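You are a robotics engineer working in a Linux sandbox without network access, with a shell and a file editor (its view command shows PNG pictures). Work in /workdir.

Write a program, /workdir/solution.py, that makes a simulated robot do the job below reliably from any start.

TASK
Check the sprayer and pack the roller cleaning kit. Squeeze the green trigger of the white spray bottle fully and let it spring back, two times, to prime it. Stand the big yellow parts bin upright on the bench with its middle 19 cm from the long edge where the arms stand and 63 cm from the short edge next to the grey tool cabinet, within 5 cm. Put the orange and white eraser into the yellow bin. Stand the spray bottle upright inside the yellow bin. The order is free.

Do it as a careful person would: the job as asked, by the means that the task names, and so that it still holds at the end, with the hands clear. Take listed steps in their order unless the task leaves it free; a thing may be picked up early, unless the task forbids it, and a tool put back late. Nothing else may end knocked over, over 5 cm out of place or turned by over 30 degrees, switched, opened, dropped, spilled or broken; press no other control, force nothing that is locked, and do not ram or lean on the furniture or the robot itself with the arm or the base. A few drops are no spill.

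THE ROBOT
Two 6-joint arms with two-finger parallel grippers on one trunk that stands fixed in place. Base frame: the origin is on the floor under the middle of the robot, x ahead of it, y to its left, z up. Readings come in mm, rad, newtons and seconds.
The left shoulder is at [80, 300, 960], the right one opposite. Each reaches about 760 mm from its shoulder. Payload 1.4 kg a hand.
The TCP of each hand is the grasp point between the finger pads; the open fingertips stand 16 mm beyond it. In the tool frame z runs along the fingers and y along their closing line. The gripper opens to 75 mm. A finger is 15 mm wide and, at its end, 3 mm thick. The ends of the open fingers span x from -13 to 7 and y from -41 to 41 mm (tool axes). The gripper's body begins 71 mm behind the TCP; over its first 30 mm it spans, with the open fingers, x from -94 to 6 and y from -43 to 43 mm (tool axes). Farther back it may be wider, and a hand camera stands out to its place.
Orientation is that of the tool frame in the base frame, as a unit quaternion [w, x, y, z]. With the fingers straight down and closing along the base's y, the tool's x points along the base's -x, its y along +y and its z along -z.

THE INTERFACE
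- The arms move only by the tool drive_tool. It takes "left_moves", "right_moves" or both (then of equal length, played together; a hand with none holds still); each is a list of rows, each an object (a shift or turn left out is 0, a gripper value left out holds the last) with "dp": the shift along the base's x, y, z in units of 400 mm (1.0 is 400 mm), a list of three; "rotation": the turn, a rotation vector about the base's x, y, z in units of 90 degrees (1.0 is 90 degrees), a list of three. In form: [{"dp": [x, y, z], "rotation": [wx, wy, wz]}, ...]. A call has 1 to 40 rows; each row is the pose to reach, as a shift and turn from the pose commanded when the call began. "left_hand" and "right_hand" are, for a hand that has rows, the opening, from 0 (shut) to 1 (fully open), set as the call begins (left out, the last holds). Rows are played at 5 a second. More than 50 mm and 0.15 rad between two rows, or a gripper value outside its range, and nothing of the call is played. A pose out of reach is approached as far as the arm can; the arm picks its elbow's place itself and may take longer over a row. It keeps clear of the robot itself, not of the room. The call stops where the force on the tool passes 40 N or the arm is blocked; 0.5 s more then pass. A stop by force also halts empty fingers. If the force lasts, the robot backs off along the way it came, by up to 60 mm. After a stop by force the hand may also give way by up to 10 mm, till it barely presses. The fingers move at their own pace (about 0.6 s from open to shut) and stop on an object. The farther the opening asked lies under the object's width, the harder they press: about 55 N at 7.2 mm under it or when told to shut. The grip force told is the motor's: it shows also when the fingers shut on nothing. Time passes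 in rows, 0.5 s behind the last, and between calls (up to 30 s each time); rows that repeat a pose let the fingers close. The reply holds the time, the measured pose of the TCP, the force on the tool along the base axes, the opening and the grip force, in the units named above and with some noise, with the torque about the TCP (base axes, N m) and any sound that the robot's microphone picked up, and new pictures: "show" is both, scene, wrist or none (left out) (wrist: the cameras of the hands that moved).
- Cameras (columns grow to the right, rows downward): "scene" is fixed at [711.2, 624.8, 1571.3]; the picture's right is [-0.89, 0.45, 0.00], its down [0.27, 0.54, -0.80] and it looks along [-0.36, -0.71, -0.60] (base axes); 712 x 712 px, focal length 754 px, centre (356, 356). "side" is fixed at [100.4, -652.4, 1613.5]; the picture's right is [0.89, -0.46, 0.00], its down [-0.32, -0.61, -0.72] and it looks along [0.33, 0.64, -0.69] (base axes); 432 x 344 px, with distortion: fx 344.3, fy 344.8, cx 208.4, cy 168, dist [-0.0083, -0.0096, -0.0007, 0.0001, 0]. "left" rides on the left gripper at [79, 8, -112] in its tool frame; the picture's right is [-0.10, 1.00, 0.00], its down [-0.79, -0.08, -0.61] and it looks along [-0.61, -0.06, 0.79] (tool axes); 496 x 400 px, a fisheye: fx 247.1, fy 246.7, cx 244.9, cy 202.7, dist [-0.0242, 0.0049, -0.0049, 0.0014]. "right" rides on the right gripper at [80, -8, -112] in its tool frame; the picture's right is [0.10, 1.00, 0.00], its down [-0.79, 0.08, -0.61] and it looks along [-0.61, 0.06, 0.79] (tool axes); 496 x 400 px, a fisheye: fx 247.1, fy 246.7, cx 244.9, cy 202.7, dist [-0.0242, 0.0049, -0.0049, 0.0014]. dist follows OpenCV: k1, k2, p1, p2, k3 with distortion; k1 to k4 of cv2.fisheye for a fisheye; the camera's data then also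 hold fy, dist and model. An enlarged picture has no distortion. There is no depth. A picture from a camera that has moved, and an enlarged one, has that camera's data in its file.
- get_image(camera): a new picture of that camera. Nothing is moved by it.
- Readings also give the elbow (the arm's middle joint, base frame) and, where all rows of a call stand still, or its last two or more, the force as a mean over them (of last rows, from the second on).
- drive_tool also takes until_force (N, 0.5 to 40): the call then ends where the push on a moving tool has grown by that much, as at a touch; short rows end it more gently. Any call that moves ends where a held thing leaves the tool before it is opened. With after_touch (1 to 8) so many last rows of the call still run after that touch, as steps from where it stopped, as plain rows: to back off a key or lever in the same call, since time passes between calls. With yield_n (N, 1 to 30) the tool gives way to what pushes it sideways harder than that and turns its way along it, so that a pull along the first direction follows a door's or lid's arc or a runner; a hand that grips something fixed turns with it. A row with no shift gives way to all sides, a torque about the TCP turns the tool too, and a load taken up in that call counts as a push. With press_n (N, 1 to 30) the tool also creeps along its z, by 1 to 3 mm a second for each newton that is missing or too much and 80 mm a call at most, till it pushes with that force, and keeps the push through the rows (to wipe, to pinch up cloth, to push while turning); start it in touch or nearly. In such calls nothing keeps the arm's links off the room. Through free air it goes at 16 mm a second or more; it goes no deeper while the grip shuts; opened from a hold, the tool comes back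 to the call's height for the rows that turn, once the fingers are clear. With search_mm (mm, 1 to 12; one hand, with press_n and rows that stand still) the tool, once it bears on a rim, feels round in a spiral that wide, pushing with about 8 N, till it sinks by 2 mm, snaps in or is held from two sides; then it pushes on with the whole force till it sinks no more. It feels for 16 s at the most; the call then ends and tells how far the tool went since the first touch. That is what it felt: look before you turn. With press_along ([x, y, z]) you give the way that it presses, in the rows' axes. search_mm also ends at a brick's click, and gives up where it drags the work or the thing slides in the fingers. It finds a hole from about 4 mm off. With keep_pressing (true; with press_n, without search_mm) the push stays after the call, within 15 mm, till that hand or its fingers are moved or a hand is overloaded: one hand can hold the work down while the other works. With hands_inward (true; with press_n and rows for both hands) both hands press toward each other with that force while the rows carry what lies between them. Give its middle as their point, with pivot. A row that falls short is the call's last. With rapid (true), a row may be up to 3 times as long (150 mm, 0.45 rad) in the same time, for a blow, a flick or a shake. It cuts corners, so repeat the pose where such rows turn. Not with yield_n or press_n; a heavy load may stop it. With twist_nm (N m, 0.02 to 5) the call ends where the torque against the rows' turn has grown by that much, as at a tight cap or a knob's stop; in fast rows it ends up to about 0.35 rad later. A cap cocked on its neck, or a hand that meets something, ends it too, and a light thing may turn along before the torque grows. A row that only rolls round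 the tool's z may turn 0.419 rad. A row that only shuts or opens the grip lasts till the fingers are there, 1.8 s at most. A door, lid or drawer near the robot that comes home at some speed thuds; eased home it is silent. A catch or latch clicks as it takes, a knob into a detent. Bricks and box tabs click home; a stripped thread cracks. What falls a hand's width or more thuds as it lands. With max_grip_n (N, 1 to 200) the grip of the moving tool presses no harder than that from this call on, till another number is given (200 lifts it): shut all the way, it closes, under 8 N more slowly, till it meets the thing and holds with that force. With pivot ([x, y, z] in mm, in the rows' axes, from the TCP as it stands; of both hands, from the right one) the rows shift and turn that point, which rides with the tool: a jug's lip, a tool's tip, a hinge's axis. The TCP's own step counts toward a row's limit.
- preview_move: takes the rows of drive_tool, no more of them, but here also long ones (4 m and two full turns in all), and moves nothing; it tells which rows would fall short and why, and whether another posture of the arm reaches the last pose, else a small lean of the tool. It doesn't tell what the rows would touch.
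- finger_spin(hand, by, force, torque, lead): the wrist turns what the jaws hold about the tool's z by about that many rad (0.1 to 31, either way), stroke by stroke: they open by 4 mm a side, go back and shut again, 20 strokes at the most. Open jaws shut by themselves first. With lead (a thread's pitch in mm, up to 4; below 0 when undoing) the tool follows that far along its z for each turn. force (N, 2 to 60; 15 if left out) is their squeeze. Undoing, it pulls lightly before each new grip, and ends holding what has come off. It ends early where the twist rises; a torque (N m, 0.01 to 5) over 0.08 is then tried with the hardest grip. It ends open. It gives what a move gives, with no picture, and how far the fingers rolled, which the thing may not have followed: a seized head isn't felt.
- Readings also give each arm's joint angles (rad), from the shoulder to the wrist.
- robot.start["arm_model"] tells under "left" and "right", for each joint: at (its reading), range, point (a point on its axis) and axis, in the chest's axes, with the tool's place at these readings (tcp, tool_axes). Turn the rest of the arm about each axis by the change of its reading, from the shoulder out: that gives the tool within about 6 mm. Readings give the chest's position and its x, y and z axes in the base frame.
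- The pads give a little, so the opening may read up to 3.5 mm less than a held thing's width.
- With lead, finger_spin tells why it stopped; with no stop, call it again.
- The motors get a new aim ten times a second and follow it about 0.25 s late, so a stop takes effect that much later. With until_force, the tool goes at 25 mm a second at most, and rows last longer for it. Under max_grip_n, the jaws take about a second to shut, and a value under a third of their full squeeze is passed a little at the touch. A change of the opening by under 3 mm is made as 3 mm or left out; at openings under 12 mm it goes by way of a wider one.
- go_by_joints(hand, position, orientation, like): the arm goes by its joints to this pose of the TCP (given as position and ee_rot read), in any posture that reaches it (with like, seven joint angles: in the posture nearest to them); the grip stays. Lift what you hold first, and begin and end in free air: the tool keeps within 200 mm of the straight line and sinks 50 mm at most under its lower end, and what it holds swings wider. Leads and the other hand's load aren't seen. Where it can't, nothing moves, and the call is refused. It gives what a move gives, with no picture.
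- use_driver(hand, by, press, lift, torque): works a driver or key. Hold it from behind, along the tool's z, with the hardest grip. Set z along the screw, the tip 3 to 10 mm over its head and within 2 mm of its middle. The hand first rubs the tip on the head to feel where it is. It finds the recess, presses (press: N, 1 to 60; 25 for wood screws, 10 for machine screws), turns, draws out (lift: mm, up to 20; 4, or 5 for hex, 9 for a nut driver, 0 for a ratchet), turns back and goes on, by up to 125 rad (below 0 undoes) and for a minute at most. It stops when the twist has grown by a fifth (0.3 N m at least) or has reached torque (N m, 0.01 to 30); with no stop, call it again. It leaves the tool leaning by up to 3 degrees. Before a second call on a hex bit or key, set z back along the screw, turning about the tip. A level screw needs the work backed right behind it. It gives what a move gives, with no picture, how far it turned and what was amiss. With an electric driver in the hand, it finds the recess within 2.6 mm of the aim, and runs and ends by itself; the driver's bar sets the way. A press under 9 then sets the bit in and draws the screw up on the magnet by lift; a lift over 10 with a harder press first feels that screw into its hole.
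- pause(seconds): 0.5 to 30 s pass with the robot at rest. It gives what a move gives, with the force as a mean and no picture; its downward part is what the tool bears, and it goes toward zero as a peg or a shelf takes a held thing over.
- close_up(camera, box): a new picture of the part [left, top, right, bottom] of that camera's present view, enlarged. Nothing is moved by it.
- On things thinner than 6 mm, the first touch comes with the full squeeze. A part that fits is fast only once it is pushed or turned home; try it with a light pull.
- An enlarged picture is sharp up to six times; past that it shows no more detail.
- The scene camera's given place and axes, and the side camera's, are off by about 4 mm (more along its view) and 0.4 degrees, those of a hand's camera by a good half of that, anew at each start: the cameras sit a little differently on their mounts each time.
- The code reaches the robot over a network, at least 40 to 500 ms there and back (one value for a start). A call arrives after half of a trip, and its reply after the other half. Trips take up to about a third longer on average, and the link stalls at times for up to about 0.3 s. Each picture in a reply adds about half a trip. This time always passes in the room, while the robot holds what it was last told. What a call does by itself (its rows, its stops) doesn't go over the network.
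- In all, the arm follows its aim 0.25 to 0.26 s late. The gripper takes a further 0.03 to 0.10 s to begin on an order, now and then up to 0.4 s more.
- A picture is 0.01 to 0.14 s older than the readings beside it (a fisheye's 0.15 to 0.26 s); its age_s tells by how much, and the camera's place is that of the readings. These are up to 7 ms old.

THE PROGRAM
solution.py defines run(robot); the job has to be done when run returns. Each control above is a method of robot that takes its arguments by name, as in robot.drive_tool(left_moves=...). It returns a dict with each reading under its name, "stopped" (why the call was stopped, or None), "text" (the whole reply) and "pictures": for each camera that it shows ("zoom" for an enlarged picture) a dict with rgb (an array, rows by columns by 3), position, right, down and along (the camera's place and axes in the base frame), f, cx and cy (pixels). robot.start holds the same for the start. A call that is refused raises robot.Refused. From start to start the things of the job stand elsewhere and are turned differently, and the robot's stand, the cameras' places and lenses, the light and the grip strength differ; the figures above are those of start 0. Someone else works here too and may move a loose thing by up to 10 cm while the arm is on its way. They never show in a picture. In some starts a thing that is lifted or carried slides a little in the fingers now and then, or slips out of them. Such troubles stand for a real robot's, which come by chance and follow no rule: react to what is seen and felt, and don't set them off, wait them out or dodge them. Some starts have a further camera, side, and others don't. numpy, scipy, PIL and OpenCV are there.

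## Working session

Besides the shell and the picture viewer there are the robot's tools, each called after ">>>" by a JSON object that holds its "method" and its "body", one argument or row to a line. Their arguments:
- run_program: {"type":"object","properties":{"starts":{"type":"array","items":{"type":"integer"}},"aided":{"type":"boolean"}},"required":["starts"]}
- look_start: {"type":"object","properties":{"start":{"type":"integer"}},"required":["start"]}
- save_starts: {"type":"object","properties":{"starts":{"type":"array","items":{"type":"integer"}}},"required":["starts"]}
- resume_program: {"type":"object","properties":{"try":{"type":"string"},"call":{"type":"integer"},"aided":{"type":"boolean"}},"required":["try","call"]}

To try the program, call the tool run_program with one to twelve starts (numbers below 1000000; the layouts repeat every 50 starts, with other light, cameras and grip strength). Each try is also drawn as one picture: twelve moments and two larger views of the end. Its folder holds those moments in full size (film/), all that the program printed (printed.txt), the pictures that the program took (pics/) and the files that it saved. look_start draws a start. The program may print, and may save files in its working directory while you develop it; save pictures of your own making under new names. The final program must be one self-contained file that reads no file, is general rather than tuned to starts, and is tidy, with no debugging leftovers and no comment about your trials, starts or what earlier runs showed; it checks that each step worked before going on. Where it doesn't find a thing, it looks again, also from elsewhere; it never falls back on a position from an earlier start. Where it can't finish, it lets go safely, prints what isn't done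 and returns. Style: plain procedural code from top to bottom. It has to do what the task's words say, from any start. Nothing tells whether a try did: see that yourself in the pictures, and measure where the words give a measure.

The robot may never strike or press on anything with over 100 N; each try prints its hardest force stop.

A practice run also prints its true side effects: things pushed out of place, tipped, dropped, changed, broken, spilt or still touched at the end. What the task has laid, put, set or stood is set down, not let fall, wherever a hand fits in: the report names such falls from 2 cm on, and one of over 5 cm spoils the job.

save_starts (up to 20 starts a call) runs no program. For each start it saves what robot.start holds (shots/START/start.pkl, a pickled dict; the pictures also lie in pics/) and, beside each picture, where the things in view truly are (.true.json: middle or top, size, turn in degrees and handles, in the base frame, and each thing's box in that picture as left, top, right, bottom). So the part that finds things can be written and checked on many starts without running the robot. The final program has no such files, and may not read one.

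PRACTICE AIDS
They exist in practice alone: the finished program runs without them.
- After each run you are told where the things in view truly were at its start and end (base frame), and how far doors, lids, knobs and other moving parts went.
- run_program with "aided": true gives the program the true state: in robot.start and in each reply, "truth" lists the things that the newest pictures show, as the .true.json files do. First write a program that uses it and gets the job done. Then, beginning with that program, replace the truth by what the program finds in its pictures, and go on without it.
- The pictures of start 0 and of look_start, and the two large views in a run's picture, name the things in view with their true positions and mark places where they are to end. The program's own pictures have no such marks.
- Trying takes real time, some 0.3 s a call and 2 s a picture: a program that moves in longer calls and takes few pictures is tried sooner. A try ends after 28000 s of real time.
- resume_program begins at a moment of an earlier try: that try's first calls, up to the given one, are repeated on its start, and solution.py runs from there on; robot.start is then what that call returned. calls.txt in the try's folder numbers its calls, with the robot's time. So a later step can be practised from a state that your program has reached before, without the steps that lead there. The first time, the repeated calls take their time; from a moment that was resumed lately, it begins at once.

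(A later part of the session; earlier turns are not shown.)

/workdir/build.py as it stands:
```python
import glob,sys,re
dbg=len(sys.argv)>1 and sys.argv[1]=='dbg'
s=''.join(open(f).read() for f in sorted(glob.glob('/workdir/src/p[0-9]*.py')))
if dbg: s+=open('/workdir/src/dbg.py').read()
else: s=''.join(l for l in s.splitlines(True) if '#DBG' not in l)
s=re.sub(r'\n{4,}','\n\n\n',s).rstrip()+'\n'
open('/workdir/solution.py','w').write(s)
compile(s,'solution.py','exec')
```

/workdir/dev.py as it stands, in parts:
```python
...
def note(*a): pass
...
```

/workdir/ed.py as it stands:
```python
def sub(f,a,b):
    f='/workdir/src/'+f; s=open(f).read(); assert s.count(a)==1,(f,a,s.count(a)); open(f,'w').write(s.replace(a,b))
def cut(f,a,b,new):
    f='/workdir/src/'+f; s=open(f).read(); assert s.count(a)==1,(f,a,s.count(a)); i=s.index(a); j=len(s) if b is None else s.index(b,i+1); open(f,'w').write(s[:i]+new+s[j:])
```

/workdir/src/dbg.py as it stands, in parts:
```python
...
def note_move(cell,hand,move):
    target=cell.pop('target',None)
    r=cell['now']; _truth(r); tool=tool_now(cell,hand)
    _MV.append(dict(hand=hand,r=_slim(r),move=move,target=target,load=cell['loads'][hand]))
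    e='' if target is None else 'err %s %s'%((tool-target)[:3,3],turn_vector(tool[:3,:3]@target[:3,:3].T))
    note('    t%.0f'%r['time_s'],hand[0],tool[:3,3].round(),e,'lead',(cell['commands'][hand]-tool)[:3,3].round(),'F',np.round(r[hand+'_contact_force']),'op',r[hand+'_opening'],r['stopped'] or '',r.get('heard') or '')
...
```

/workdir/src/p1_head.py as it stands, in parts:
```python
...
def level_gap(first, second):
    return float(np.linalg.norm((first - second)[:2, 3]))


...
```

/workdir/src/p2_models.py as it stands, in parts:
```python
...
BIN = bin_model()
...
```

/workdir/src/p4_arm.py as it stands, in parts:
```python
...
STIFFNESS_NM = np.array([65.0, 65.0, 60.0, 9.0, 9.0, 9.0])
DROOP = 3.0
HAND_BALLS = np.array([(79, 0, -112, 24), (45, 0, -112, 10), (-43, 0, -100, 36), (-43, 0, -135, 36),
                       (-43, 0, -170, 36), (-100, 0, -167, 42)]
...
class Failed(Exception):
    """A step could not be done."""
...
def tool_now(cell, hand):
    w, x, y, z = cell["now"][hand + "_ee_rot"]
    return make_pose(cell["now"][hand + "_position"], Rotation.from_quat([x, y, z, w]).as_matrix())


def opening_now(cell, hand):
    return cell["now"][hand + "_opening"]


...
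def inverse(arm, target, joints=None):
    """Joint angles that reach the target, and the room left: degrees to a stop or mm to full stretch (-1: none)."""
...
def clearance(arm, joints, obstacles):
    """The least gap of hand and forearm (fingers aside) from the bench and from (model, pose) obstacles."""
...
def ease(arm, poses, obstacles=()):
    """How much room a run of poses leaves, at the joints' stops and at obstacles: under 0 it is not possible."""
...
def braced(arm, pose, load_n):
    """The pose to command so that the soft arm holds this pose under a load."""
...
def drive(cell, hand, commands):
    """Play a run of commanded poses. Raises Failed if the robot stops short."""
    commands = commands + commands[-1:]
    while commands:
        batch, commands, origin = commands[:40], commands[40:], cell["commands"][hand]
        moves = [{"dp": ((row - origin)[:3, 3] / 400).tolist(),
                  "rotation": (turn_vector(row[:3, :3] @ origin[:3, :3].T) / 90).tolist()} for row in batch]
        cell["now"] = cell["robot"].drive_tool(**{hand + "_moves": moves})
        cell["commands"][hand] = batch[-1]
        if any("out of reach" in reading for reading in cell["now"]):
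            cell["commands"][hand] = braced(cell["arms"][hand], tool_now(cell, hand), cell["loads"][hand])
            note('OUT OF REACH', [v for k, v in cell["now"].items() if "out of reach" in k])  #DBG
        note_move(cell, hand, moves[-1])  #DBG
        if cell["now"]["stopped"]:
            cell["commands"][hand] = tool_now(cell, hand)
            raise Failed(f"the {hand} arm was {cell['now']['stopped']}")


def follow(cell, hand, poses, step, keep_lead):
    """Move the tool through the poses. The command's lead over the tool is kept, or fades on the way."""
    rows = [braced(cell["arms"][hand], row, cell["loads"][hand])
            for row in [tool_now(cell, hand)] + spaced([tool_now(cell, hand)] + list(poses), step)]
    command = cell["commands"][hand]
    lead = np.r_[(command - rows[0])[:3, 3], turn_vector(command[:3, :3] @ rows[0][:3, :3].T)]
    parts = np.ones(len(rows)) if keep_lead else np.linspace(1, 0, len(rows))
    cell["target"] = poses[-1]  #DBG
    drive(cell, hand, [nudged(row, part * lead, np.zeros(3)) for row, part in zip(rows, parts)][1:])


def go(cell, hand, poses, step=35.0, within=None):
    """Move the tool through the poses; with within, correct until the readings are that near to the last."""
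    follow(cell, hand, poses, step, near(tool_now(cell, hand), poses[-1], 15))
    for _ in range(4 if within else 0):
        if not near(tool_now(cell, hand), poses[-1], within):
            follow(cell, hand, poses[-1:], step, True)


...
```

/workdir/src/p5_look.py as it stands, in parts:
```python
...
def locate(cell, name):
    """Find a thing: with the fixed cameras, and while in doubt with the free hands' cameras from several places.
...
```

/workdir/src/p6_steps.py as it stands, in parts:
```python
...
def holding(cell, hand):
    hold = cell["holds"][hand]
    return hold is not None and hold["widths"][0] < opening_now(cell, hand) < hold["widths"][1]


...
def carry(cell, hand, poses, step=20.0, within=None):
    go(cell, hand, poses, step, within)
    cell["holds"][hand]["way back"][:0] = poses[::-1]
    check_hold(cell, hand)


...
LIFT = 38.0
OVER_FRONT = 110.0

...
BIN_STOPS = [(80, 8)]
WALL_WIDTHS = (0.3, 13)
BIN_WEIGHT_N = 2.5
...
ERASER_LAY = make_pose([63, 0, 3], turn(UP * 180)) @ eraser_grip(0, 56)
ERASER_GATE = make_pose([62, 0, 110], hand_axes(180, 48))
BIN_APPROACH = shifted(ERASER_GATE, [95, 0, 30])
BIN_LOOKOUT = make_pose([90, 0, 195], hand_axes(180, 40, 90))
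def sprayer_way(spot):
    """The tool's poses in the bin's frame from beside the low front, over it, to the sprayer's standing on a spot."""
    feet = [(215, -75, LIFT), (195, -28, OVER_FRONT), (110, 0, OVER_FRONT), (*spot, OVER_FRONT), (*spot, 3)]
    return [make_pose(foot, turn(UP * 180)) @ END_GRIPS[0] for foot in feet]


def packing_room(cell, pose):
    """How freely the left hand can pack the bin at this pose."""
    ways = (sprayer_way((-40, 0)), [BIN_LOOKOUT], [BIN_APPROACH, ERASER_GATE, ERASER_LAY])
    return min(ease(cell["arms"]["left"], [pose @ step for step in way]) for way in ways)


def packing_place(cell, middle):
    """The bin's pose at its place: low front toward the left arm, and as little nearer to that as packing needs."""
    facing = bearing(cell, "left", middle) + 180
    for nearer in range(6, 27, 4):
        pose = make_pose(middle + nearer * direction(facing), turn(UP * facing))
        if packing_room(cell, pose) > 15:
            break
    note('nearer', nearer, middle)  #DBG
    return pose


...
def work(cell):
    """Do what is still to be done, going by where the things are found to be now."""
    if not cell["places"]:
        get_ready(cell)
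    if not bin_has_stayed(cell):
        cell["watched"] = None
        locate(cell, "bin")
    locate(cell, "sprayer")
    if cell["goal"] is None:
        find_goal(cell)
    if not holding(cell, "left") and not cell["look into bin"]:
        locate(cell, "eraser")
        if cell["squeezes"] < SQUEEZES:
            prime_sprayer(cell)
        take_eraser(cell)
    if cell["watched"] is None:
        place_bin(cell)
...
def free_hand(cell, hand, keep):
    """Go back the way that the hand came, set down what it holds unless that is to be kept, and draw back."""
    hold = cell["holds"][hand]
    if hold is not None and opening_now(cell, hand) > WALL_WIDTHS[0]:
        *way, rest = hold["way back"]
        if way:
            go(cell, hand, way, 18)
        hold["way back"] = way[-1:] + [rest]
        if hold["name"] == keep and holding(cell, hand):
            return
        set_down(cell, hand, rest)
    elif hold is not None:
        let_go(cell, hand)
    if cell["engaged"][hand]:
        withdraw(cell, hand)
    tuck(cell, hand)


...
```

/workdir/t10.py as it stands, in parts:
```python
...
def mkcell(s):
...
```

View /workdir/v/f.png

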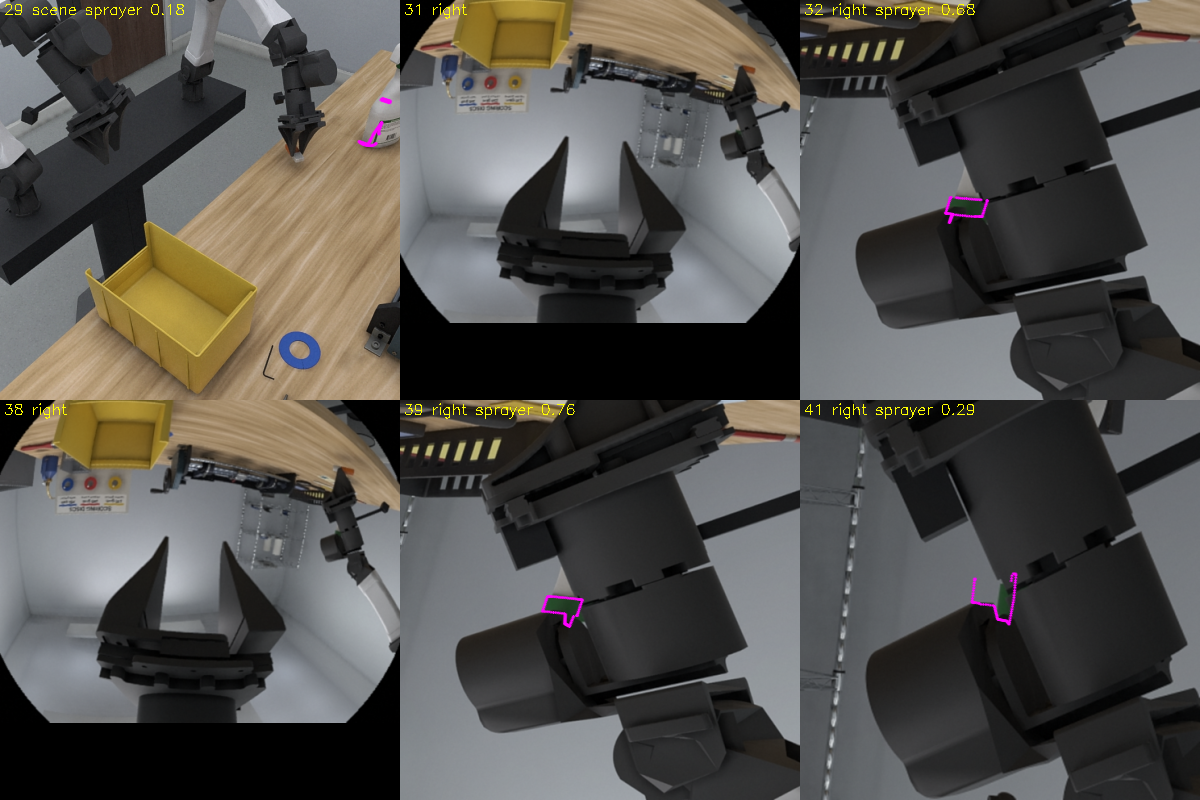

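```bash
cd /workdir && cat src/p2_models.py src/p3_vision.py
```

```text
# ---------------------------------------------------------------- solid models

def box(x0, x1, y0, y1, z0, z1):
    return [(x, y, z) for x in (x0, x1) for y in (y0, y1) for z in (z0, z1)]


def prism(profile, half_width):
    return [(x, y, z) for x, z in profile for y in (-half_width, half_width)]


def ring(half_x, half_y, z, power=1.0):
    angles = np.linspace(0, 2 * np.pi, 20, endpoint=False)
    cos, sin = np.cos(angles), np.sin(angles)
    return list(zip(half_x * np.sign(cos) * np.abs(cos) ** power,
                    half_y * np.sign(sin) * np.abs(sin) ** power, [z] * 20))


def make_model(parts, colour=None, spacing=3.0):
    """A union of convex parts, each (points, paint): 1 has the colour, 0 has not, 2 has it in places."""
    planes, starts, edges = [], [], []
    for points, paint in parts:
        hull = ConvexHull(np.array(points, float))
        starts.append(sum(map(len, planes)))
        planes.append(np.unique(hull.equations.round(5), axis=0))
        for face, others in enumerate(hull.neighbors):
            for other in others[others > face]:
                normals = hull.equations[[face, other], :3]
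                if normals[0] @ normals[1] > 0.9999 or paint == 2:
                    continue
                a, b = hull.points[np.intersect1d(hull.simplices[face], hull.simplices[other])]
                count = max(1, round(np.linalg.norm(b - a) / spacing))
                edges += [(a + (b - a) * (k + 0.5) / count, unit(b - a), *normals) for k in range(count)]
    painted = np.vstack([points for points, paint in parts if paint == 1] or [parts[0][0]])
    middle = (painted.min(0) + painted.max(0)) / 2
    return {"planes": np.vstack(planes), "starts": starts, "edges": np.array(edges), "colour": colour,
            "paints": np.array([paint for _, paint in parts]), "middle": middle,
            "radius": np.linalg.norm(painted - middle, axis=1).max()}


def bin_model():
    """The parts bin: origin under its middle, the low front wall toward +x."""
    def tapered(points):
        return [(x * (1 - 0.04 * (1 - z / 125)), y * (1 - 0.06 * (1 - z / 125)), z) for x, y, z in points]
    parts = [box(-115.5, 115.5, -73, 73, 0, 3), box(-116.5, -114, -72, 72, 0, 125),
             box(114, 116.5, -72, 72, 0, 70)]
    for side in (-1, 1):
        parts += [box(-114, 114, side * 72, side * 74.5, 0, 125),
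                  box(114, 116.5, side * 63.5, side * 72, 0, 125)]
    label = box(115, 117.5, -55, 55, 32, 57)
    return make_model([(tapered(p), 1) for p in parts] + [(tapered(label), 0)], "yellow", 8.0)


def sprayer_model(pulled=0.0):
    """The spray bottle: origin under its neck, the nozzle toward +x, the trigger pulled by so many degrees."""
    def swung(points):
        pivot = np.array([36.0, 0.0, 248.0])
        return (np.array(points) - pivot) @ turn([0, pulled, 0]).T + pivot
    green = [ring(16.5, 16.5, 206) + ring(16.5, 16.5, 224.5),
             ring(13.51, 13.51, 205.99) + ring(13.51, 13.51, 207),
             ring(10.5, 10.5, 224) + ring(10.5, 10.5, 240),
             box(44, 58, -7.5, 7.5, 250.5, 265.5),
             swung(prism([(29.5, 248), (39, 248), (46.7, 220), (39.5, 220)], 6.5)),
             swung(prism([(39.5, 220), (46.7, 220), (43.5, 199.5), (38.5, 199.5)], 6.5))]
    white = [prism([(-36, 243), (-29, 262), (-24, 266), (42, 270), (44, 268), (44, 247), (13, 237.5),
                    (-19, 235.5)], 11),
             prism([(-36, 243), (-19, 235.5), (-35, 224.5), (-39, 225), (-41, 229)], 11),
             ring(13.5, 13.5, 182) + ring(13.5, 13.5, 206),
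             ring(13.5, 13.5, 182) + ring(50, 28, 120, 0.8) + ring(52, 29, 100, 0.8)]
    labelled = ring(52, 29, 100, 0.8) + ring(52, 29, 0, 0.8)
    return make_model([(p, 1) for p in green] + [(p, 0) for p in white] + [(labelled, 2)], "green", 2.0)


def eraser_model():
    """The eraser: origin under its middle, the bare white end toward +x."""
    sections = [(-31.2, -30.5, 0), (-30.5, 7.7, 1), (7.7, 31, 0)]
    return make_model([(box(x0, x1, -11, 11, 0, 11.7), paint) for x0, x1, paint in sections], "orange", 2.0)


def hand_model(opening):
    """The fingers and the gripper's body in the tool frame, a little larger than they are."""
    parts = [box(-96, 9, -56, 56, -100, -58)]
    for side in (-1, 1):
        inner = side * (opening / 2 - 1.5)
        parts.append(box(-8, 9, inner, inner + side * 7, 17, 18) + box(-92, 9, inner, inner + side * 24, -60, -59))
    return make_model([(p, 0) for p in parts], spacing=100.0)


def cast(model, origin, rays):
    """Paint (-1 for none) and distance of what each ray meets first, in the model's frame."""
    normals = model["planes"][:, :3]
    slope = rays @ normals.T
    slope[np.abs(slope) < 1e-9] = 1e-9
    reach = -(normals @ origin + model["planes"][:, 3]) / slope
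    enter = np.maximum.reduceat(np.where(slope < 0, reach, -np.inf), model["starts"], axis=1)
    leave = np.minimum.reduceat(np.where(slope > 0, reach, np.inf), model["starts"], axis=1)
    enter[(enter > leave) | (leave < 0)] = np.inf
    distance = enter.min(1)
    return np.where(np.isfinite(distance), model["paints"][enter.argmin(1)], -1), distance


def distance_to(model, pose, points):
    """A lower bound of each point's distance from the model."""
    heights = apply(np.linalg.inv(pose), points) @ model["planes"][:, :3].T + model["planes"][:, 3]
    return np.maximum.reduceat(heights, model["starts"], axis=1).min(1)


BIN = bin_model()
SPRAYER = sprayer_model()
ERASER = eraser_model()
MODELS = {"bin": BIN, "sprayer": SPRAYER, "eraser": ERASER}


# ---------------------------------------------------------------- pictures

def make_view(picture, tool=None, opening=75.0):
    """A picture with its camera's axes, its colour scores (over 0 on the colour) and the hand in it."""
    view = dict(picture)
    view["axes"] = Rotation.from_matrix(np.array([picture[k] for k in ("right", "down", "along")])).as_matrix()
    view["position"] = np.array(picture["position"], float)
    view["tool"] = tool
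    view["hand"] = None if tool is None else hand_model(opening)
    rgb = view["smooth"] = cv2.GaussianBlur(picture["rgb"].astype(np.float32), (0, 0), 0.8) + 6
    red, yellow = np.log(rgb[..., 0] / rgb[..., 1]), np.log(rgb[..., 1] / rgb[..., 2])
    view["yellow"] = np.minimum.reduce([yellow - 0.53, 2 * (0.43 - red), 2 * (red + 0.02)])
    lettering = np.ones((2 * int(picture["f"] / 350) + 1,) * 2)
    view["orange"] = cv2.morphologyEx(np.minimum(red - 0.37, yellow - 0.4 * red), cv2.MORPH_CLOSE, lettering)
    view["green"] = np.minimum.reduce([0.5 * yellow - red - 0.15, -2 * red - 0.04, 2 * yellow - 0.06])
    view["warmth"] = red + yellow
    view["wood"] = np.minimum.reduce([red + yellow - 0.23, 2 * (0.52 - yellow), 2 * (0.36 - red), 2 * yellow - red])
    return view


def lens(view, radius):
    """Radial distortion: of the angle for a fisheye, else of its tangent."""
    k = view.get("dist")
    if k is None:
        return radius
    terms = k if view.get("model") == "fisheye" else (k[0], k[1], k[4])
    return radius * (1 + sum(term * radius ** (2 * n + 2) for n, term in enumerate(terms)))


def project(view, points):
    """Pixels (column, row) of points; far outside the picture for points behind the camera."""
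    local = (np.asarray(points, float) - view["position"]) @ view["axes"].T
    angle = np.arctan2(np.linalg.norm(local[..., :2], axis=-1), local[..., 2])[..., None]
    radius = np.minimum(angle, 1.4) if view.get("model") == "fisheye" else np.tan(np.minimum(angle, 1.1))
    offset = unit(local[..., :2]) * lens(view, radius)
    return offset * [view["f"], view.get("fy", view["f"])] + [view["cx"] - 0.5, view["cy"] - 0.5]


def sight(view, pixels):
    """Unit rays through pixels."""
    offset = (np.asarray(pixels, float) - [view["cx"] - 0.5, view["cy"] - 0.5]) / [view["f"], view.get("fy", view["f"])]
    seen = np.linalg.norm(offset, axis=-1, keepdims=True)
    radius = seen.copy()
    for _ in range(5):
        radius += seen - lens(view, radius)
    angle = radius if view.get("model") == "fisheye" else np.arctan(radius)
    return np.concatenate([unit(offset) * np.sin(angle), np.cos(angle)], axis=-1) @ view["axes"]


def on_level(view, pixels, z):
    """Where the rays through pixels meet the height z; far away where they do not."""
    rays = sight(view, pixels)
    reach = (z - view["position"][2]) / np.where(np.abs(rays[..., 2:]) < 1e-6, 1e-6, rays[..., 2:])
    return view["position"] + rays * np.where(reach > 0, reach, 1e5)


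def in_sight(view, pixels, distance):
    """Which pixels lie in the picture and show that distance without the own hand in front."""
    height, width = view["rgb"].shape[:2]
    clear = (pixels > 1).all(1) & (pixels < [width - 2, height - 2]).all(1)
    if view.get("model") == "fisheye":
        clear &= np.linalg.norm(pixels - [view["cx"], view["cy"]], axis=1) < 1.04 * view["f"]
    if view["hand"] is not None:
        origin = apply(np.linalg.inv(view["tool"]), view["position"])
        clear &= cast(view["hand"], origin, sight(view, pixels) @ view["tool"][:3, :3])[1] >= distance
    return clear


def sample(image, pixels):
    return cv2.remap(image, pixels[..., 0].astype(np.float32), pixels[..., 1].astype(np.float32),
                     cv2.INTER_LINEAR, borderMode=cv2.BORDER_REPLICATE)


def pixel_size(view, point):
    return np.linalg.norm(point - view["position"]) / view["f"]


# ---------------------------------------------------------------- fitting a model to pictures

def render(view, model, pose, pixels):
    origin = apply(np.linalg.inv(pose), view["position"])
    return cast(model, origin, sight(view, pixels) @ pose[:3, :3])


def pixel_grid(centre, step, half_count):
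    offsets = np.arange(-half_count, half_count + 1) * step
    return np.stack(np.meshgrid(offsets + centre[0], offsets + centre[1]), axis=-1)


def overlap(view, model, pose):
    """Samples of the colour in both model and picture, in the model alone, and in the picture alone."""
    middle = apply(pose, model["middle"])
    step = 1.2 * model["radius"] / pixel_size(view, middle) / 35
    grid = pixel_grid(project(view, middle), step, 35)
    paint, distance = render(view, model, pose, grid.reshape(-1, 2))
    distance = np.where(paint < 0, np.linalg.norm(middle - view["position"]), distance)
    usable = in_sight(view, grid.reshape(-1, 2), distance) & (paint != 2)
    seen = sample(view[model["colour"]], grid).ravel() > 0
    near = cv2.dilate((paint == 1).reshape(71, 71).astype(np.uint8), np.ones((13, 13))).ravel() > 0
    tinted = sample(view["warmth"], grid).ravel() > 0.3
    return np.array([(usable & seen & (paint == 1)).sum(),
                     (usable & ~seen & (paint == 1)).sum() + 0.3 * (usable & tinted & (paint == 0)).sum(),
                     (usable & seen & near & (paint != 1)).sum()])


def agreement(view, model, pose):
    """From 0 to 1: how well the model at this pose covers its colour in the picture."""
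    both, missing, extra = overlap(view, model, pose)
    return both / (both + missing + extra + 5)


def outline(view, model, pose):
    """Visible points on the border of the model's colour, with the picture's direction out of it."""
    origin = apply(np.linalg.inv(pose), view["position"])
    points, tangents, first, second = model["edges"].transpose(1, 0, 2)
    facing = np.minimum(((points - origin) * first).sum(1), ((points - origin) * second).sum(1)) < 0
    points, tangents = points[facing], tangents[facing]
    across = unit(np.cross(tangents, points - origin))
    distance = np.linalg.norm(points - origin, axis=1)
    paint_a, reach_a = cast(model, origin, unit(points - 0.04 * across - origin))
    paint_b, reach_b = cast(model, origin, unit(points + 0.04 * across - origin))
    border = ((paint_a == 1) != (paint_b == 1)) & (paint_a != 2) & (paint_b != 2)
    border &= np.minimum(reach_a, reach_b) > distance - 1.5
    pixels = project(view, apply(pose, points))
    border &= in_sight(view, pixels, distance)
    along = unit(project(view, apply(pose, points + 0.1 * tangents)) - pixels)
    normals = np.c_[along[:, 1], -along[:, 0]]
    outward = project(view, apply(pose, points + across * np.where(paint_a == 1, 0.1, -0.1)[:, None])) - pixels
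    normals *= np.sign((outward * normals).sum(1))[:, None]
    return points[border], pixels[border], normals[border]


def border_offsets(score, pixels, normals, reach):
    """How far along each normal the colour's nearest border lies; nan where there is none."""
    steps = np.linspace(-reach, reach, 2 * int(min(40, reach * 1.5) + 2) + 1)
    values = sample(score, pixels[:, None] + steps[:, None] * normals[:, None])
    falls = (values[:, :-1] > 0) & (values[:, 1:] <= 0)
    places = steps[:-1] + (steps[1] - steps[0]) * values[:, :-1] / np.maximum(values[:, :-1] - values[:, 1:], 1e-6)
    places = np.where(falls, places, np.inf)
    nearest = places[np.arange(len(places)), np.abs(places).argmin(1)]
    return np.where(np.isfinite(nearest), nearest, np.nan)


def contrast_offsets(rgb, pixels, normals, reach):
    """How far along each normal the sharpest change of the picture lies; nan where there is none."""
    steps = np.linspace(-reach, reach, 26)
    values = sample(rgb, pixels[:, None] + steps[:, None] * normals[:, None])
    change = np.linalg.norm(np.diff(values, axis=1), axis=2)
    weight = np.maximum(change - 0.7 * change.max(1, keepdims=True), 0) + 1e-9
    places = (weight * (steps[1:] + steps[:-1]) / 2).sum(1) / weight.sum(1)
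    return np.where(change.sum(1) > 18, places, np.nan)


def nudged(pose, change, about):
    """The pose shifted by change[:3] and turned by change[3:] about a point of the thing."""
    axes = turn(change[3:]) @ pose[:3, :3]
    return make_pose(apply(pose, about) + change[:3] - axes @ about, axes)


def refine(view, model, pose, prior, leeway, reach):
    """Pull the model's outline onto the colour's border, from reach mm off, then onto the sharp edges.

    leeway holds how far the three shifts and three turns are expected to differ from prior.
    """
    about = model["middle"]
    passes = [(reach * part, False) for part in (1, 1, 0.7, 0.5, 0.3, 0.2)] + [(2.2, True), (1.6, True), (1.2, True)]
    for span, sharp in passes:
        points, pixels, normals = outline(view, model, pose)
        if len(points) < 8:
            break
        size = pixel_size(view, apply(pose, about))
        span = max(span / size, 2.5)
        gaps = (contrast_offsets(view["smooth"], pixels, normals, span) if sharp
                else border_offsets(view[model["colour"]], pixels, normals, span))
        slopes = np.array([((project(view, apply(nudged(pose, change, about), points)) - pixels) * normals).sum(1)
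                           for change in 0.1 * np.eye(6)]).T / 0.1
        noise = 1.5 * max(1.0, 0.01 * model["radius"] / size) * np.hypot(1, gaps / (0.3 * span))
        found = np.isfinite(gaps)
        drift = np.r_[apply(prior, about) - apply(pose, about), turn_vector(prior[:3, :3] @ pose[:3, :3].T)]
        change = np.linalg.lstsq(np.vstack([(slopes / noise[:, None])[found], np.diag(1 / np.array(leeway))]),
                                 np.r_[(gaps / noise)[found], drift / leeway], rcond=None)[0]
        pose = nudged(pose, change, about)
    return pose


def best_shift(view, model, pose):
    """Slide the model's picture over the colour. Gives the match (0 to 1) and the pose moved to it."""
    middle = apply(pose, model["middle"])
    centre = project(view, middle)
    step = 1.2 * model["radius"] / pixel_size(view, middle) / 18
    paint = render(view, model, pose, pixel_grid(centre, step, 18).reshape(-1, 2))[0].reshape(37, 37)
    shape = (paint == 1).astype(np.float32)
    around = cv2.dilate(shape, np.ones((7, 7))) * (paint != 2)
    seen = (sample(view[model["colour"]], pixel_grid(centre, step, 32)) > 0).astype(np.float32)
    both = cv2.matchTemplate(seen, shape, cv2.TM_CCORR)
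    match = both / (shape.sum() + cv2.matchTemplate(seen, around.astype(np.float32), cv2.TM_CCORR) - both + 1)
    row, column = np.unravel_index(match.argmax(), match.shape)
    pixel = centre + step * np.array([column - 14, row - 14])
    if view["tool"] is None:
        spot = on_level(view, pixel, middle[2])
    else:
        spot = view["position"] + sight(view, pixel) * np.linalg.norm(middle - view["position"])
    return match.max(), shifted(pose, spot - middle)


def within_work_area(point):
    return 200 < point[0] < 900 and abs(point[1]) < 800


def spots_behind(view, pixel, z):
    """Places at about the height z that a pixel may show: a nearly level ray allows several."""
    ray = sight(view, pixel)
    if abs(ray[2]) > 0.35:
        return [on_level(view, pixel, z)]
    return [view["position"] + ray * reach for reach in 120 * 1.25 ** np.arange(12)
            if abs(view["position"][2] + ray[2] * reach - z) < 20 + 0.1 * reach]


def guesses(view, model, rests):
    """Rough poses, best first, from the patches of the model's colour. rests: the ways it can rest."""
    mask = cv2.morphologyEx((view[model["colour"]] > 0).astype(np.uint8), cv2.MORPH_OPEN, np.ones((2, 2)))
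    _, _, stats, centres = cv2.connectedComponentsWithStats(mask)
    patches = [k for k in np.argsort(-stats[:, 4]) if k > 0 and stats[k, 4] >= 10][:10]
    found = []
    for rest in rests:
        middle, tried = apply(rest, model["middle"]), []
        for patch in patches:
            for spot in spots_behind(view, centres[patch], middle[2]):
                area = stats[patch, 4] * (pixel_size(view, spot) / model["radius"]) ** 2
                if not within_work_area(spot) or not 0.08 < area < 5 or any(
                        np.linalg.norm(spot - other) < 0.4 * model["radius"] for other in tried):
                    continue
                tried.append(spot)
                for yaw in range(0, 360, 15):
                    pose = make_pose([0, 0, 0], turn(UP * yaw)) @ rest
                    found.append(best_shift(view, model, shifted(pose, spot - apply(pose, model["middle"]))))
    return [pose for match, pose in sorted(found, key=lambda item: -item[0]) if match > 0.2]


def fit(view, model, guess, tilt=3.0, spin=30.0):
    """The pose near a guess that explains the picture best, and how well (0 to 1).

    In a hand's picture a resting thing may seem raised and tilted, as the hand is not quite where it is read.
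    """
    leeway = [40, 40, 0.3, 0.1, 0.1, spin] if view["tool"] is None else [40, 40, 15, tilt, tilt, spin]
    pose = refine(view, model, guess, guess, leeway, 0.25 * model["radius"])
    if model is ERASER:
        pose = best_of([(way, whiteness_of_end(view, way)) for way in (pose, reversed_pose(model, pose))])[0]
    return pose, agreement(view, model, pose)


def whiteness_of_end(view, pose):
    """How much blue the picture has where the eraser's bare end should be."""
    return sample(view["smooth"][..., 2], project(view, apply(pose, [box(13, 27, -6, 6, 11, 12)]))).mean()


def reversed_pose(model, pose):
    """The same thing turned end for end about the middle of its colour."""
    return nudged(pose, np.array([0, 0, 0, 0, 0, 180.0]), model["middle"])


def search(view, model, rests):
    """The pose anywhere in the picture that explains it best, and how well (0 to 1)."""
    tried, fits = [], [(None, 0.0)]
    for guess in guesses(view, model, rests):
        if len(tried) < 5 and not any(alike(model, guess, other, 0.5 * model["radius"], 40) for other in tried):
            tried.append(guess)
            fits.append(fit(view, model, guess))
    if tried and best_of(fits)[1] > 0:
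        fits.append(fit(view, model, reversed_pose(model, best_of(fits)[0])))
    return best_of(fits)


def alike(model, first, second, distance, angle):
    return (np.linalg.norm(apply(first, model["middle"]) - apply(second, model["middle"])) < distance
            and np.linalg.norm(turn_vector(first[:3, :3] @ second[:3, :3].T)) < angle)
```

```bash
cd /workdir && cp -r src src_v4 && cat ed.py && cat t10.py | head -60
```

```text
def sub(f,a,b):
    f='/workdir/src/'+f; s=open(f).read(); assert s.count(a)==1,(f,a,s.count(a)); open(f,'w').write(s.replace(a,b))
def cut(f,a,b,new):
    f='/workdir/src/'+f; s=open(f).read(); assert s.count(a)==1,(f,a,s.count(a)); i=s.index(a); j=len(s) if b is None else s.index(b,i+1); open(f,'w').write(s[:i]+new+s[j:])
from dev import *
import time
def mkcell(s):
    start=pickle.load(open(f'shots/{s}/start.pkl','rb')); T=shot_truth(s)
    class R: pass
    R.start=start; hands=('left','right')
    cell={"robot":R,"now":start,"arms":{h:read_arm(start,h) for h in hands},"mounts":{h:np.zeros(3) for h in hands}}
    k=[n for n in T if 'strip' in n][0]; sx,sy=(T[k].get('centre') or T[k]['top'])[:2]
    cell['goal']=packing_place(cell,np.array([sx+60,sy-220,860.])); cell['true']=np.array([sx+60,sy-220]); cell['edge']=sx-130; cell['bench']=make_pose([sx-130,0,860])
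    cell['places']={'bin':true_pose(T,'parts bin'),'sprayer':true_pose(T,'cleaner spray'),'eraser':true_pose(T,'eraser')}
    return cell
if __name__=='__main__':
  import dev
  for s in range(20):
    cell=mkcell(s); b=find_long_edge([view_of(cell,c,p) for c,p in cell['robot'].start['pictures'].items()]); t=time.time()
    out='%2d edge %4.1f %4.1f'%(s,b[0,3]-cell['edge'],heading(b[:3,0]))
    out+=' spr %.0f work %.0f'%(easiest(cell,'left','sprayer',END_GRIPS+SIDE_GRIPS,90)[1],working_room(cell,cell['places']['sprayer']))
    cell['places'].pop('sprayer')
    g,r=easiest(cell,'left','eraser',ERASER_GRIPS,80); out+=' eraser %.0f #%d'%(r,[i for i,x in enumerate(ERASER_GRIPS) if x is g][0])
    for k in range(4):
        if bin_is_placed(cell): break
        msg=[]; dev.note=lambda *a: msg.append(a)
        g,way=plan_bin_move(cell); cell['places']['bin']=way[-1]
        out+=' | %.0f g%d %.0f>%.0f'%(msg[-1][-1],[i for i,x in enumerate(WALL_GRIPS) if x is g][0],heading(way[0][:3,0]),heading(way[-1][:3,0]))
    print(out,'pack %.0f'%packing_room(cell,way[-1]),'lay',[round(ease(cell['arms']['left'],[way[-1]@p],[(BIN,way[-1])])) for p in (BIN_APPROACH,ERASER_GATE,ERASER_LAY)],'nearer %.0f'%np.linalg.norm(cell['goal'][:2,3]-cell['true']),'%.1fs'%(time.time()-t))
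```

```bash
cd /workdir && python3 - <<'EOF'
from ed import *
cut('p4_arm.py','''        if any("out of reach" in reading for reading in cell["now"]):''','''

def follow(''','''        if cell["now"]["stopped"] or any("out of reach" in reading for reading in cell["now"]):
            borne = cell["loads"][hand] if opening_now(cell, hand) > SHUT else 0.0
            cell["commands"][hand] = braced(cell["arms"][hand], tool_now(cell, hand), MOTORS_SHARE * borne)
            note('OUT OF REACH', [v for k, v in cell["now"].items() if "out of reach" in k])  #DBG
        note_move(cell, hand, moves[-1])  #DBG
        if cell["now"]["stopped"]:
            raise Failed(f"the {hand} arm was {cell['now']['stopped']}")
''')
sub('p4_arm.py','DROOP = 3.0\n','MOTORS_SHARE = 0.8\nDROOP = 3.0\nSHUT = 0.3\n')
sub('p6_steps.py','WALL_WIDTHS = (0.3, 13)','WALL_WIDTHS = (SHUT, 13)')
sub('p6_steps.py','''    go(cell, hand, poses, step, within)
    cell["holds"][hand]["way back"][:0] = poses[::-1]
''','''    cell["holds"][hand]["way back"][:0] = poses[::-1]
    go(cell, hand, poses, step, within)
''')
sub('p6_steps.py','''opening_now(cell, hand) > WALL_WIDTHS[0]:
        *way, rest = hold["way back"]
        if way:
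            go(cell, hand, way, 18)
''','''opening_now(cell, hand) > SHUT:
        *way, rest = hold["way back"]
        if way:
            go(cell, hand, way[np.argmin([level_gap(pose, tool_now(cell, hand)) for pose in way]):], 18)
''')
sub('p6_steps.py','''    feet = [(215, -75, LIFT), (195, -28, OVER_FRONT), (110, 0, OVER_FRONT), (*spot, OVER_FRONT), (*spot, 3)]
''','''    feet = [(215, -75, LIFT), (195, -28, OVER_FRONT), (110, 0, OVER_FRONT), (30, spot[1] / 2, OVER_FRONT),
            (*spot, 50), (*spot, 3)]
''')
sub('p6_steps.py','OVER_FRONT = 110.0','OVER_FRONT = 116.0')
sub('p6_steps.py','sprayer_way((-40, 0))','sprayer_way((-55, 0))')
sub('p6_steps.py','''    locate(cell, "sprayer")
    if cell["goal"] is None:''','''    if not holding(cell, "left"):
        locate(cell, "sprayer")
    if cell["goal"] is None:''')
EOF
cat > t32.py <<'EOF'
from t10 import *
for s in range(20):
    cell=mkcell(s); arm=cell['arms']['left']; g=cell['goal']
    print(s,cell['true'],'nearer %.0f'%np.linalg.norm(g[:2,3]-cell['true']),'way',[round(inverse(arm,g@p)[1]) for p in sprayer_way((-38,0))],'far',[round(inverse(arm,g@p)[1]) for p in sprayer_way((-55,0))][-2:],
      'clear',[round(clearance(arm,inverse(arm,g@p)[0],[(BIN,g)])) for p in sprayer_way((-38,0))],'other',[round(ease(arm,[g@p])) for p in (BIN_LOOKOUT,BIN_APPROACH,ERASER_GATE,ERASER_LAY)])
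EOF
python3 t32.py
```

```text
0 [520. -70.] nearer 6 way [32, 50, 63, 75, 65, 55] far [67, 57] clear [141, 167, 94, 94, 41, 36] other [32, 57, 57, 46]
1 [570. -70.] nearer 6 way [37, 56, 71, 77, 69, 60] far [57, 62] clear [141, 167, 94, 94, 41, 36] other [32, 55, 48, 45]
2 [ 570. -120.] nearer 6 way [42, 61, 75, 70, 46, 64] far [30, 47] clear [141, 167, 94, 94, 41, 36] other [32, 53, 21, 16]
3 [570. -70.] nearer 6 way [37, 56, 71, 77, 70, 60] far [58, 62] clear [141, 167, 94, 94, 41, 36] other [32, 55, 48, 45]
4 [520. -70.] nearer 6 way [32, 50, 63, 75, 65, 55] far [67, 57] clear [141, 167, 94, 94, 41, 36] other [32, 57, 57, 46]
5 [570. -70.] nearer 6 way [37, 56, 71, 77, 69, 60] far [58, 62] clear [141, 167, 94, 94, 41, 36] other [32, 55, 48, 45]
6 [570. -70.] nearer 6 way [37, 56, 71, 77, 69, 60] far [58, 62] clear [141, 167, 94, 94, 41, 36] other [32, 55, 48, 45]
7 [570. -70.] nearer 6 way [37, 56, 71, 77, 69, 60] far [58, 62] clear [141, 167, 94, 94, 41, 36] other [32, 55, 48, 45]
8 [570. -70.] nearer 6 way [37, 56, 71, 77, 69, 60] far [58, 62] clear [141, 167, 94, 94, 41, 36] other [32, 55, 48, 45]
9 [ 570. -120.] nearer 6 way [42, 61, 75, 70, 45, 64] far [30, 47] clear [141, 167, 94, 94, 41, 36] other [32, 53, 21, 16]
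10 [570. -70.] nearer 6 way [37, 56, 71, 77, 69, 60] far [58, 62] clear [141, 167, 94, 94, 41, 36] other [32, 55, 48, 45]
11 [570. -70.] nearer 6 way [37, 56, 71, 77, 69, 60] far [58, 62] clear [141, 167, 94, 94, 41, 36] other [32, 55, 48, 45]
12 [570. -70.] nearer 6 way [37, 56, 71, 77, 69, 60] far [58, 62] clear [141, 167, 94, 94, 41, 36] other [32, 55, 48, 45]
13 [ 570. -120.] nearer 6 way [42, 61, 75, 70, 46, 64] far [30, 47] clear [141, 167, 94, 94, 41, 36] other [32, 53, 21, 16]
14 [570. -70.] nearer 6 way [37, 56, 71, 77, 69, 60] far [58, 62] clear [141, 167, 94, 94, 41, 36] other [32, 55, 48, 45]
15 [520. -70.] nearer 6 way [32, 50, 63, 75, 65, 55] far [67, 57] clear [141, 167, 94, 94, 41, 36] other [32, 57, 57, 46]
16 [520. -70.] nearer 6 way [32, 50, 63, 75, 65, 55] far [67, 57] clear [141, 167, 94, 94, 41, 36] other [32, 57, 57, 46]
17 [570. -20.] nearer 6 way [33, 52, 65, 76, 66, 56] far [68, 58] clear [141, 167, 94, 94, 41, 36] other [32, 57, 56, 46]
18 [570. -20.] nearer 6 way [33, 52, 65, 76, 66, 56] far [68, 58] clear [141, 167, 94, 94, 41, 36] other [32, 57, 56, 46]
19 [520. -20.] nearer 6 way [29, 48, 58, 73, 62, 52] far [64, 54] clear [141, 167, 94, 94, 41, 36] other [33, 57, 60, 46]
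```

```bash
cd /workdir && python3 - <<'EOF'
from ed import *
sub('p6_steps.py','if packing_room(cell, pose) > 15:','if packing_room(cell, pose) > 21:')
EOF
cat > t33.py <<'EOF'
from t10 import *
cell=mkcell(2); arm=cell['arms']['left']
for t in ((570,-120),(520,-120),(620,-70),(620,-120),(570,-170),(470,-20),(520,30)):
    g=packing_place(cell,np.array([*t,860.]))
    print(t,'nearer %.0f'%np.linalg.norm(g[:2,3]-t),'room %.0f'%packing_room(cell,g),'way',[round(inverse(arm,g@p)[1]) for p in sprayer_way((-38,0))],'other',[round(ease(arm,[g@p])) for p in (BIN_LOOKOUT,BIN_APPROACH,ERASER_GATE,ERASER_LAY)])
EOF
python3 t33.py; python3 build.py dbg
```

```text
(570, -120) nearer 14 room 24 way [41, 59, 75, 75, 53, 63] other [32, 54, 28, 24]
(520, -120) nearer 6 room 32 way [36, 55, 69, 77, 68, 59] other [32, 56, 53, 46]
(620, -70) nearer 26 room 25 way [41, 59, 75, 75, 54, 63] other [32, 54, 30, 25]
(620, -120) nearer 26 room -1 way [46, 64, 76, 54, 28, 45] other [32, 51, 4, -1]
(570, -170) nearer 26 room 4 way [45, 63, 75, 60, 34, 51] other [32, 52, 10, 3]
(470, -20) nearer 6 room 26 way [26, 44, 52, 65, 60, 50] other [33, 57, 63, 46]
(520, 30) nearer 6 room 26 way [26, 45, 54, 67, 61, 50] other [33, 57, 62, 46]
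```

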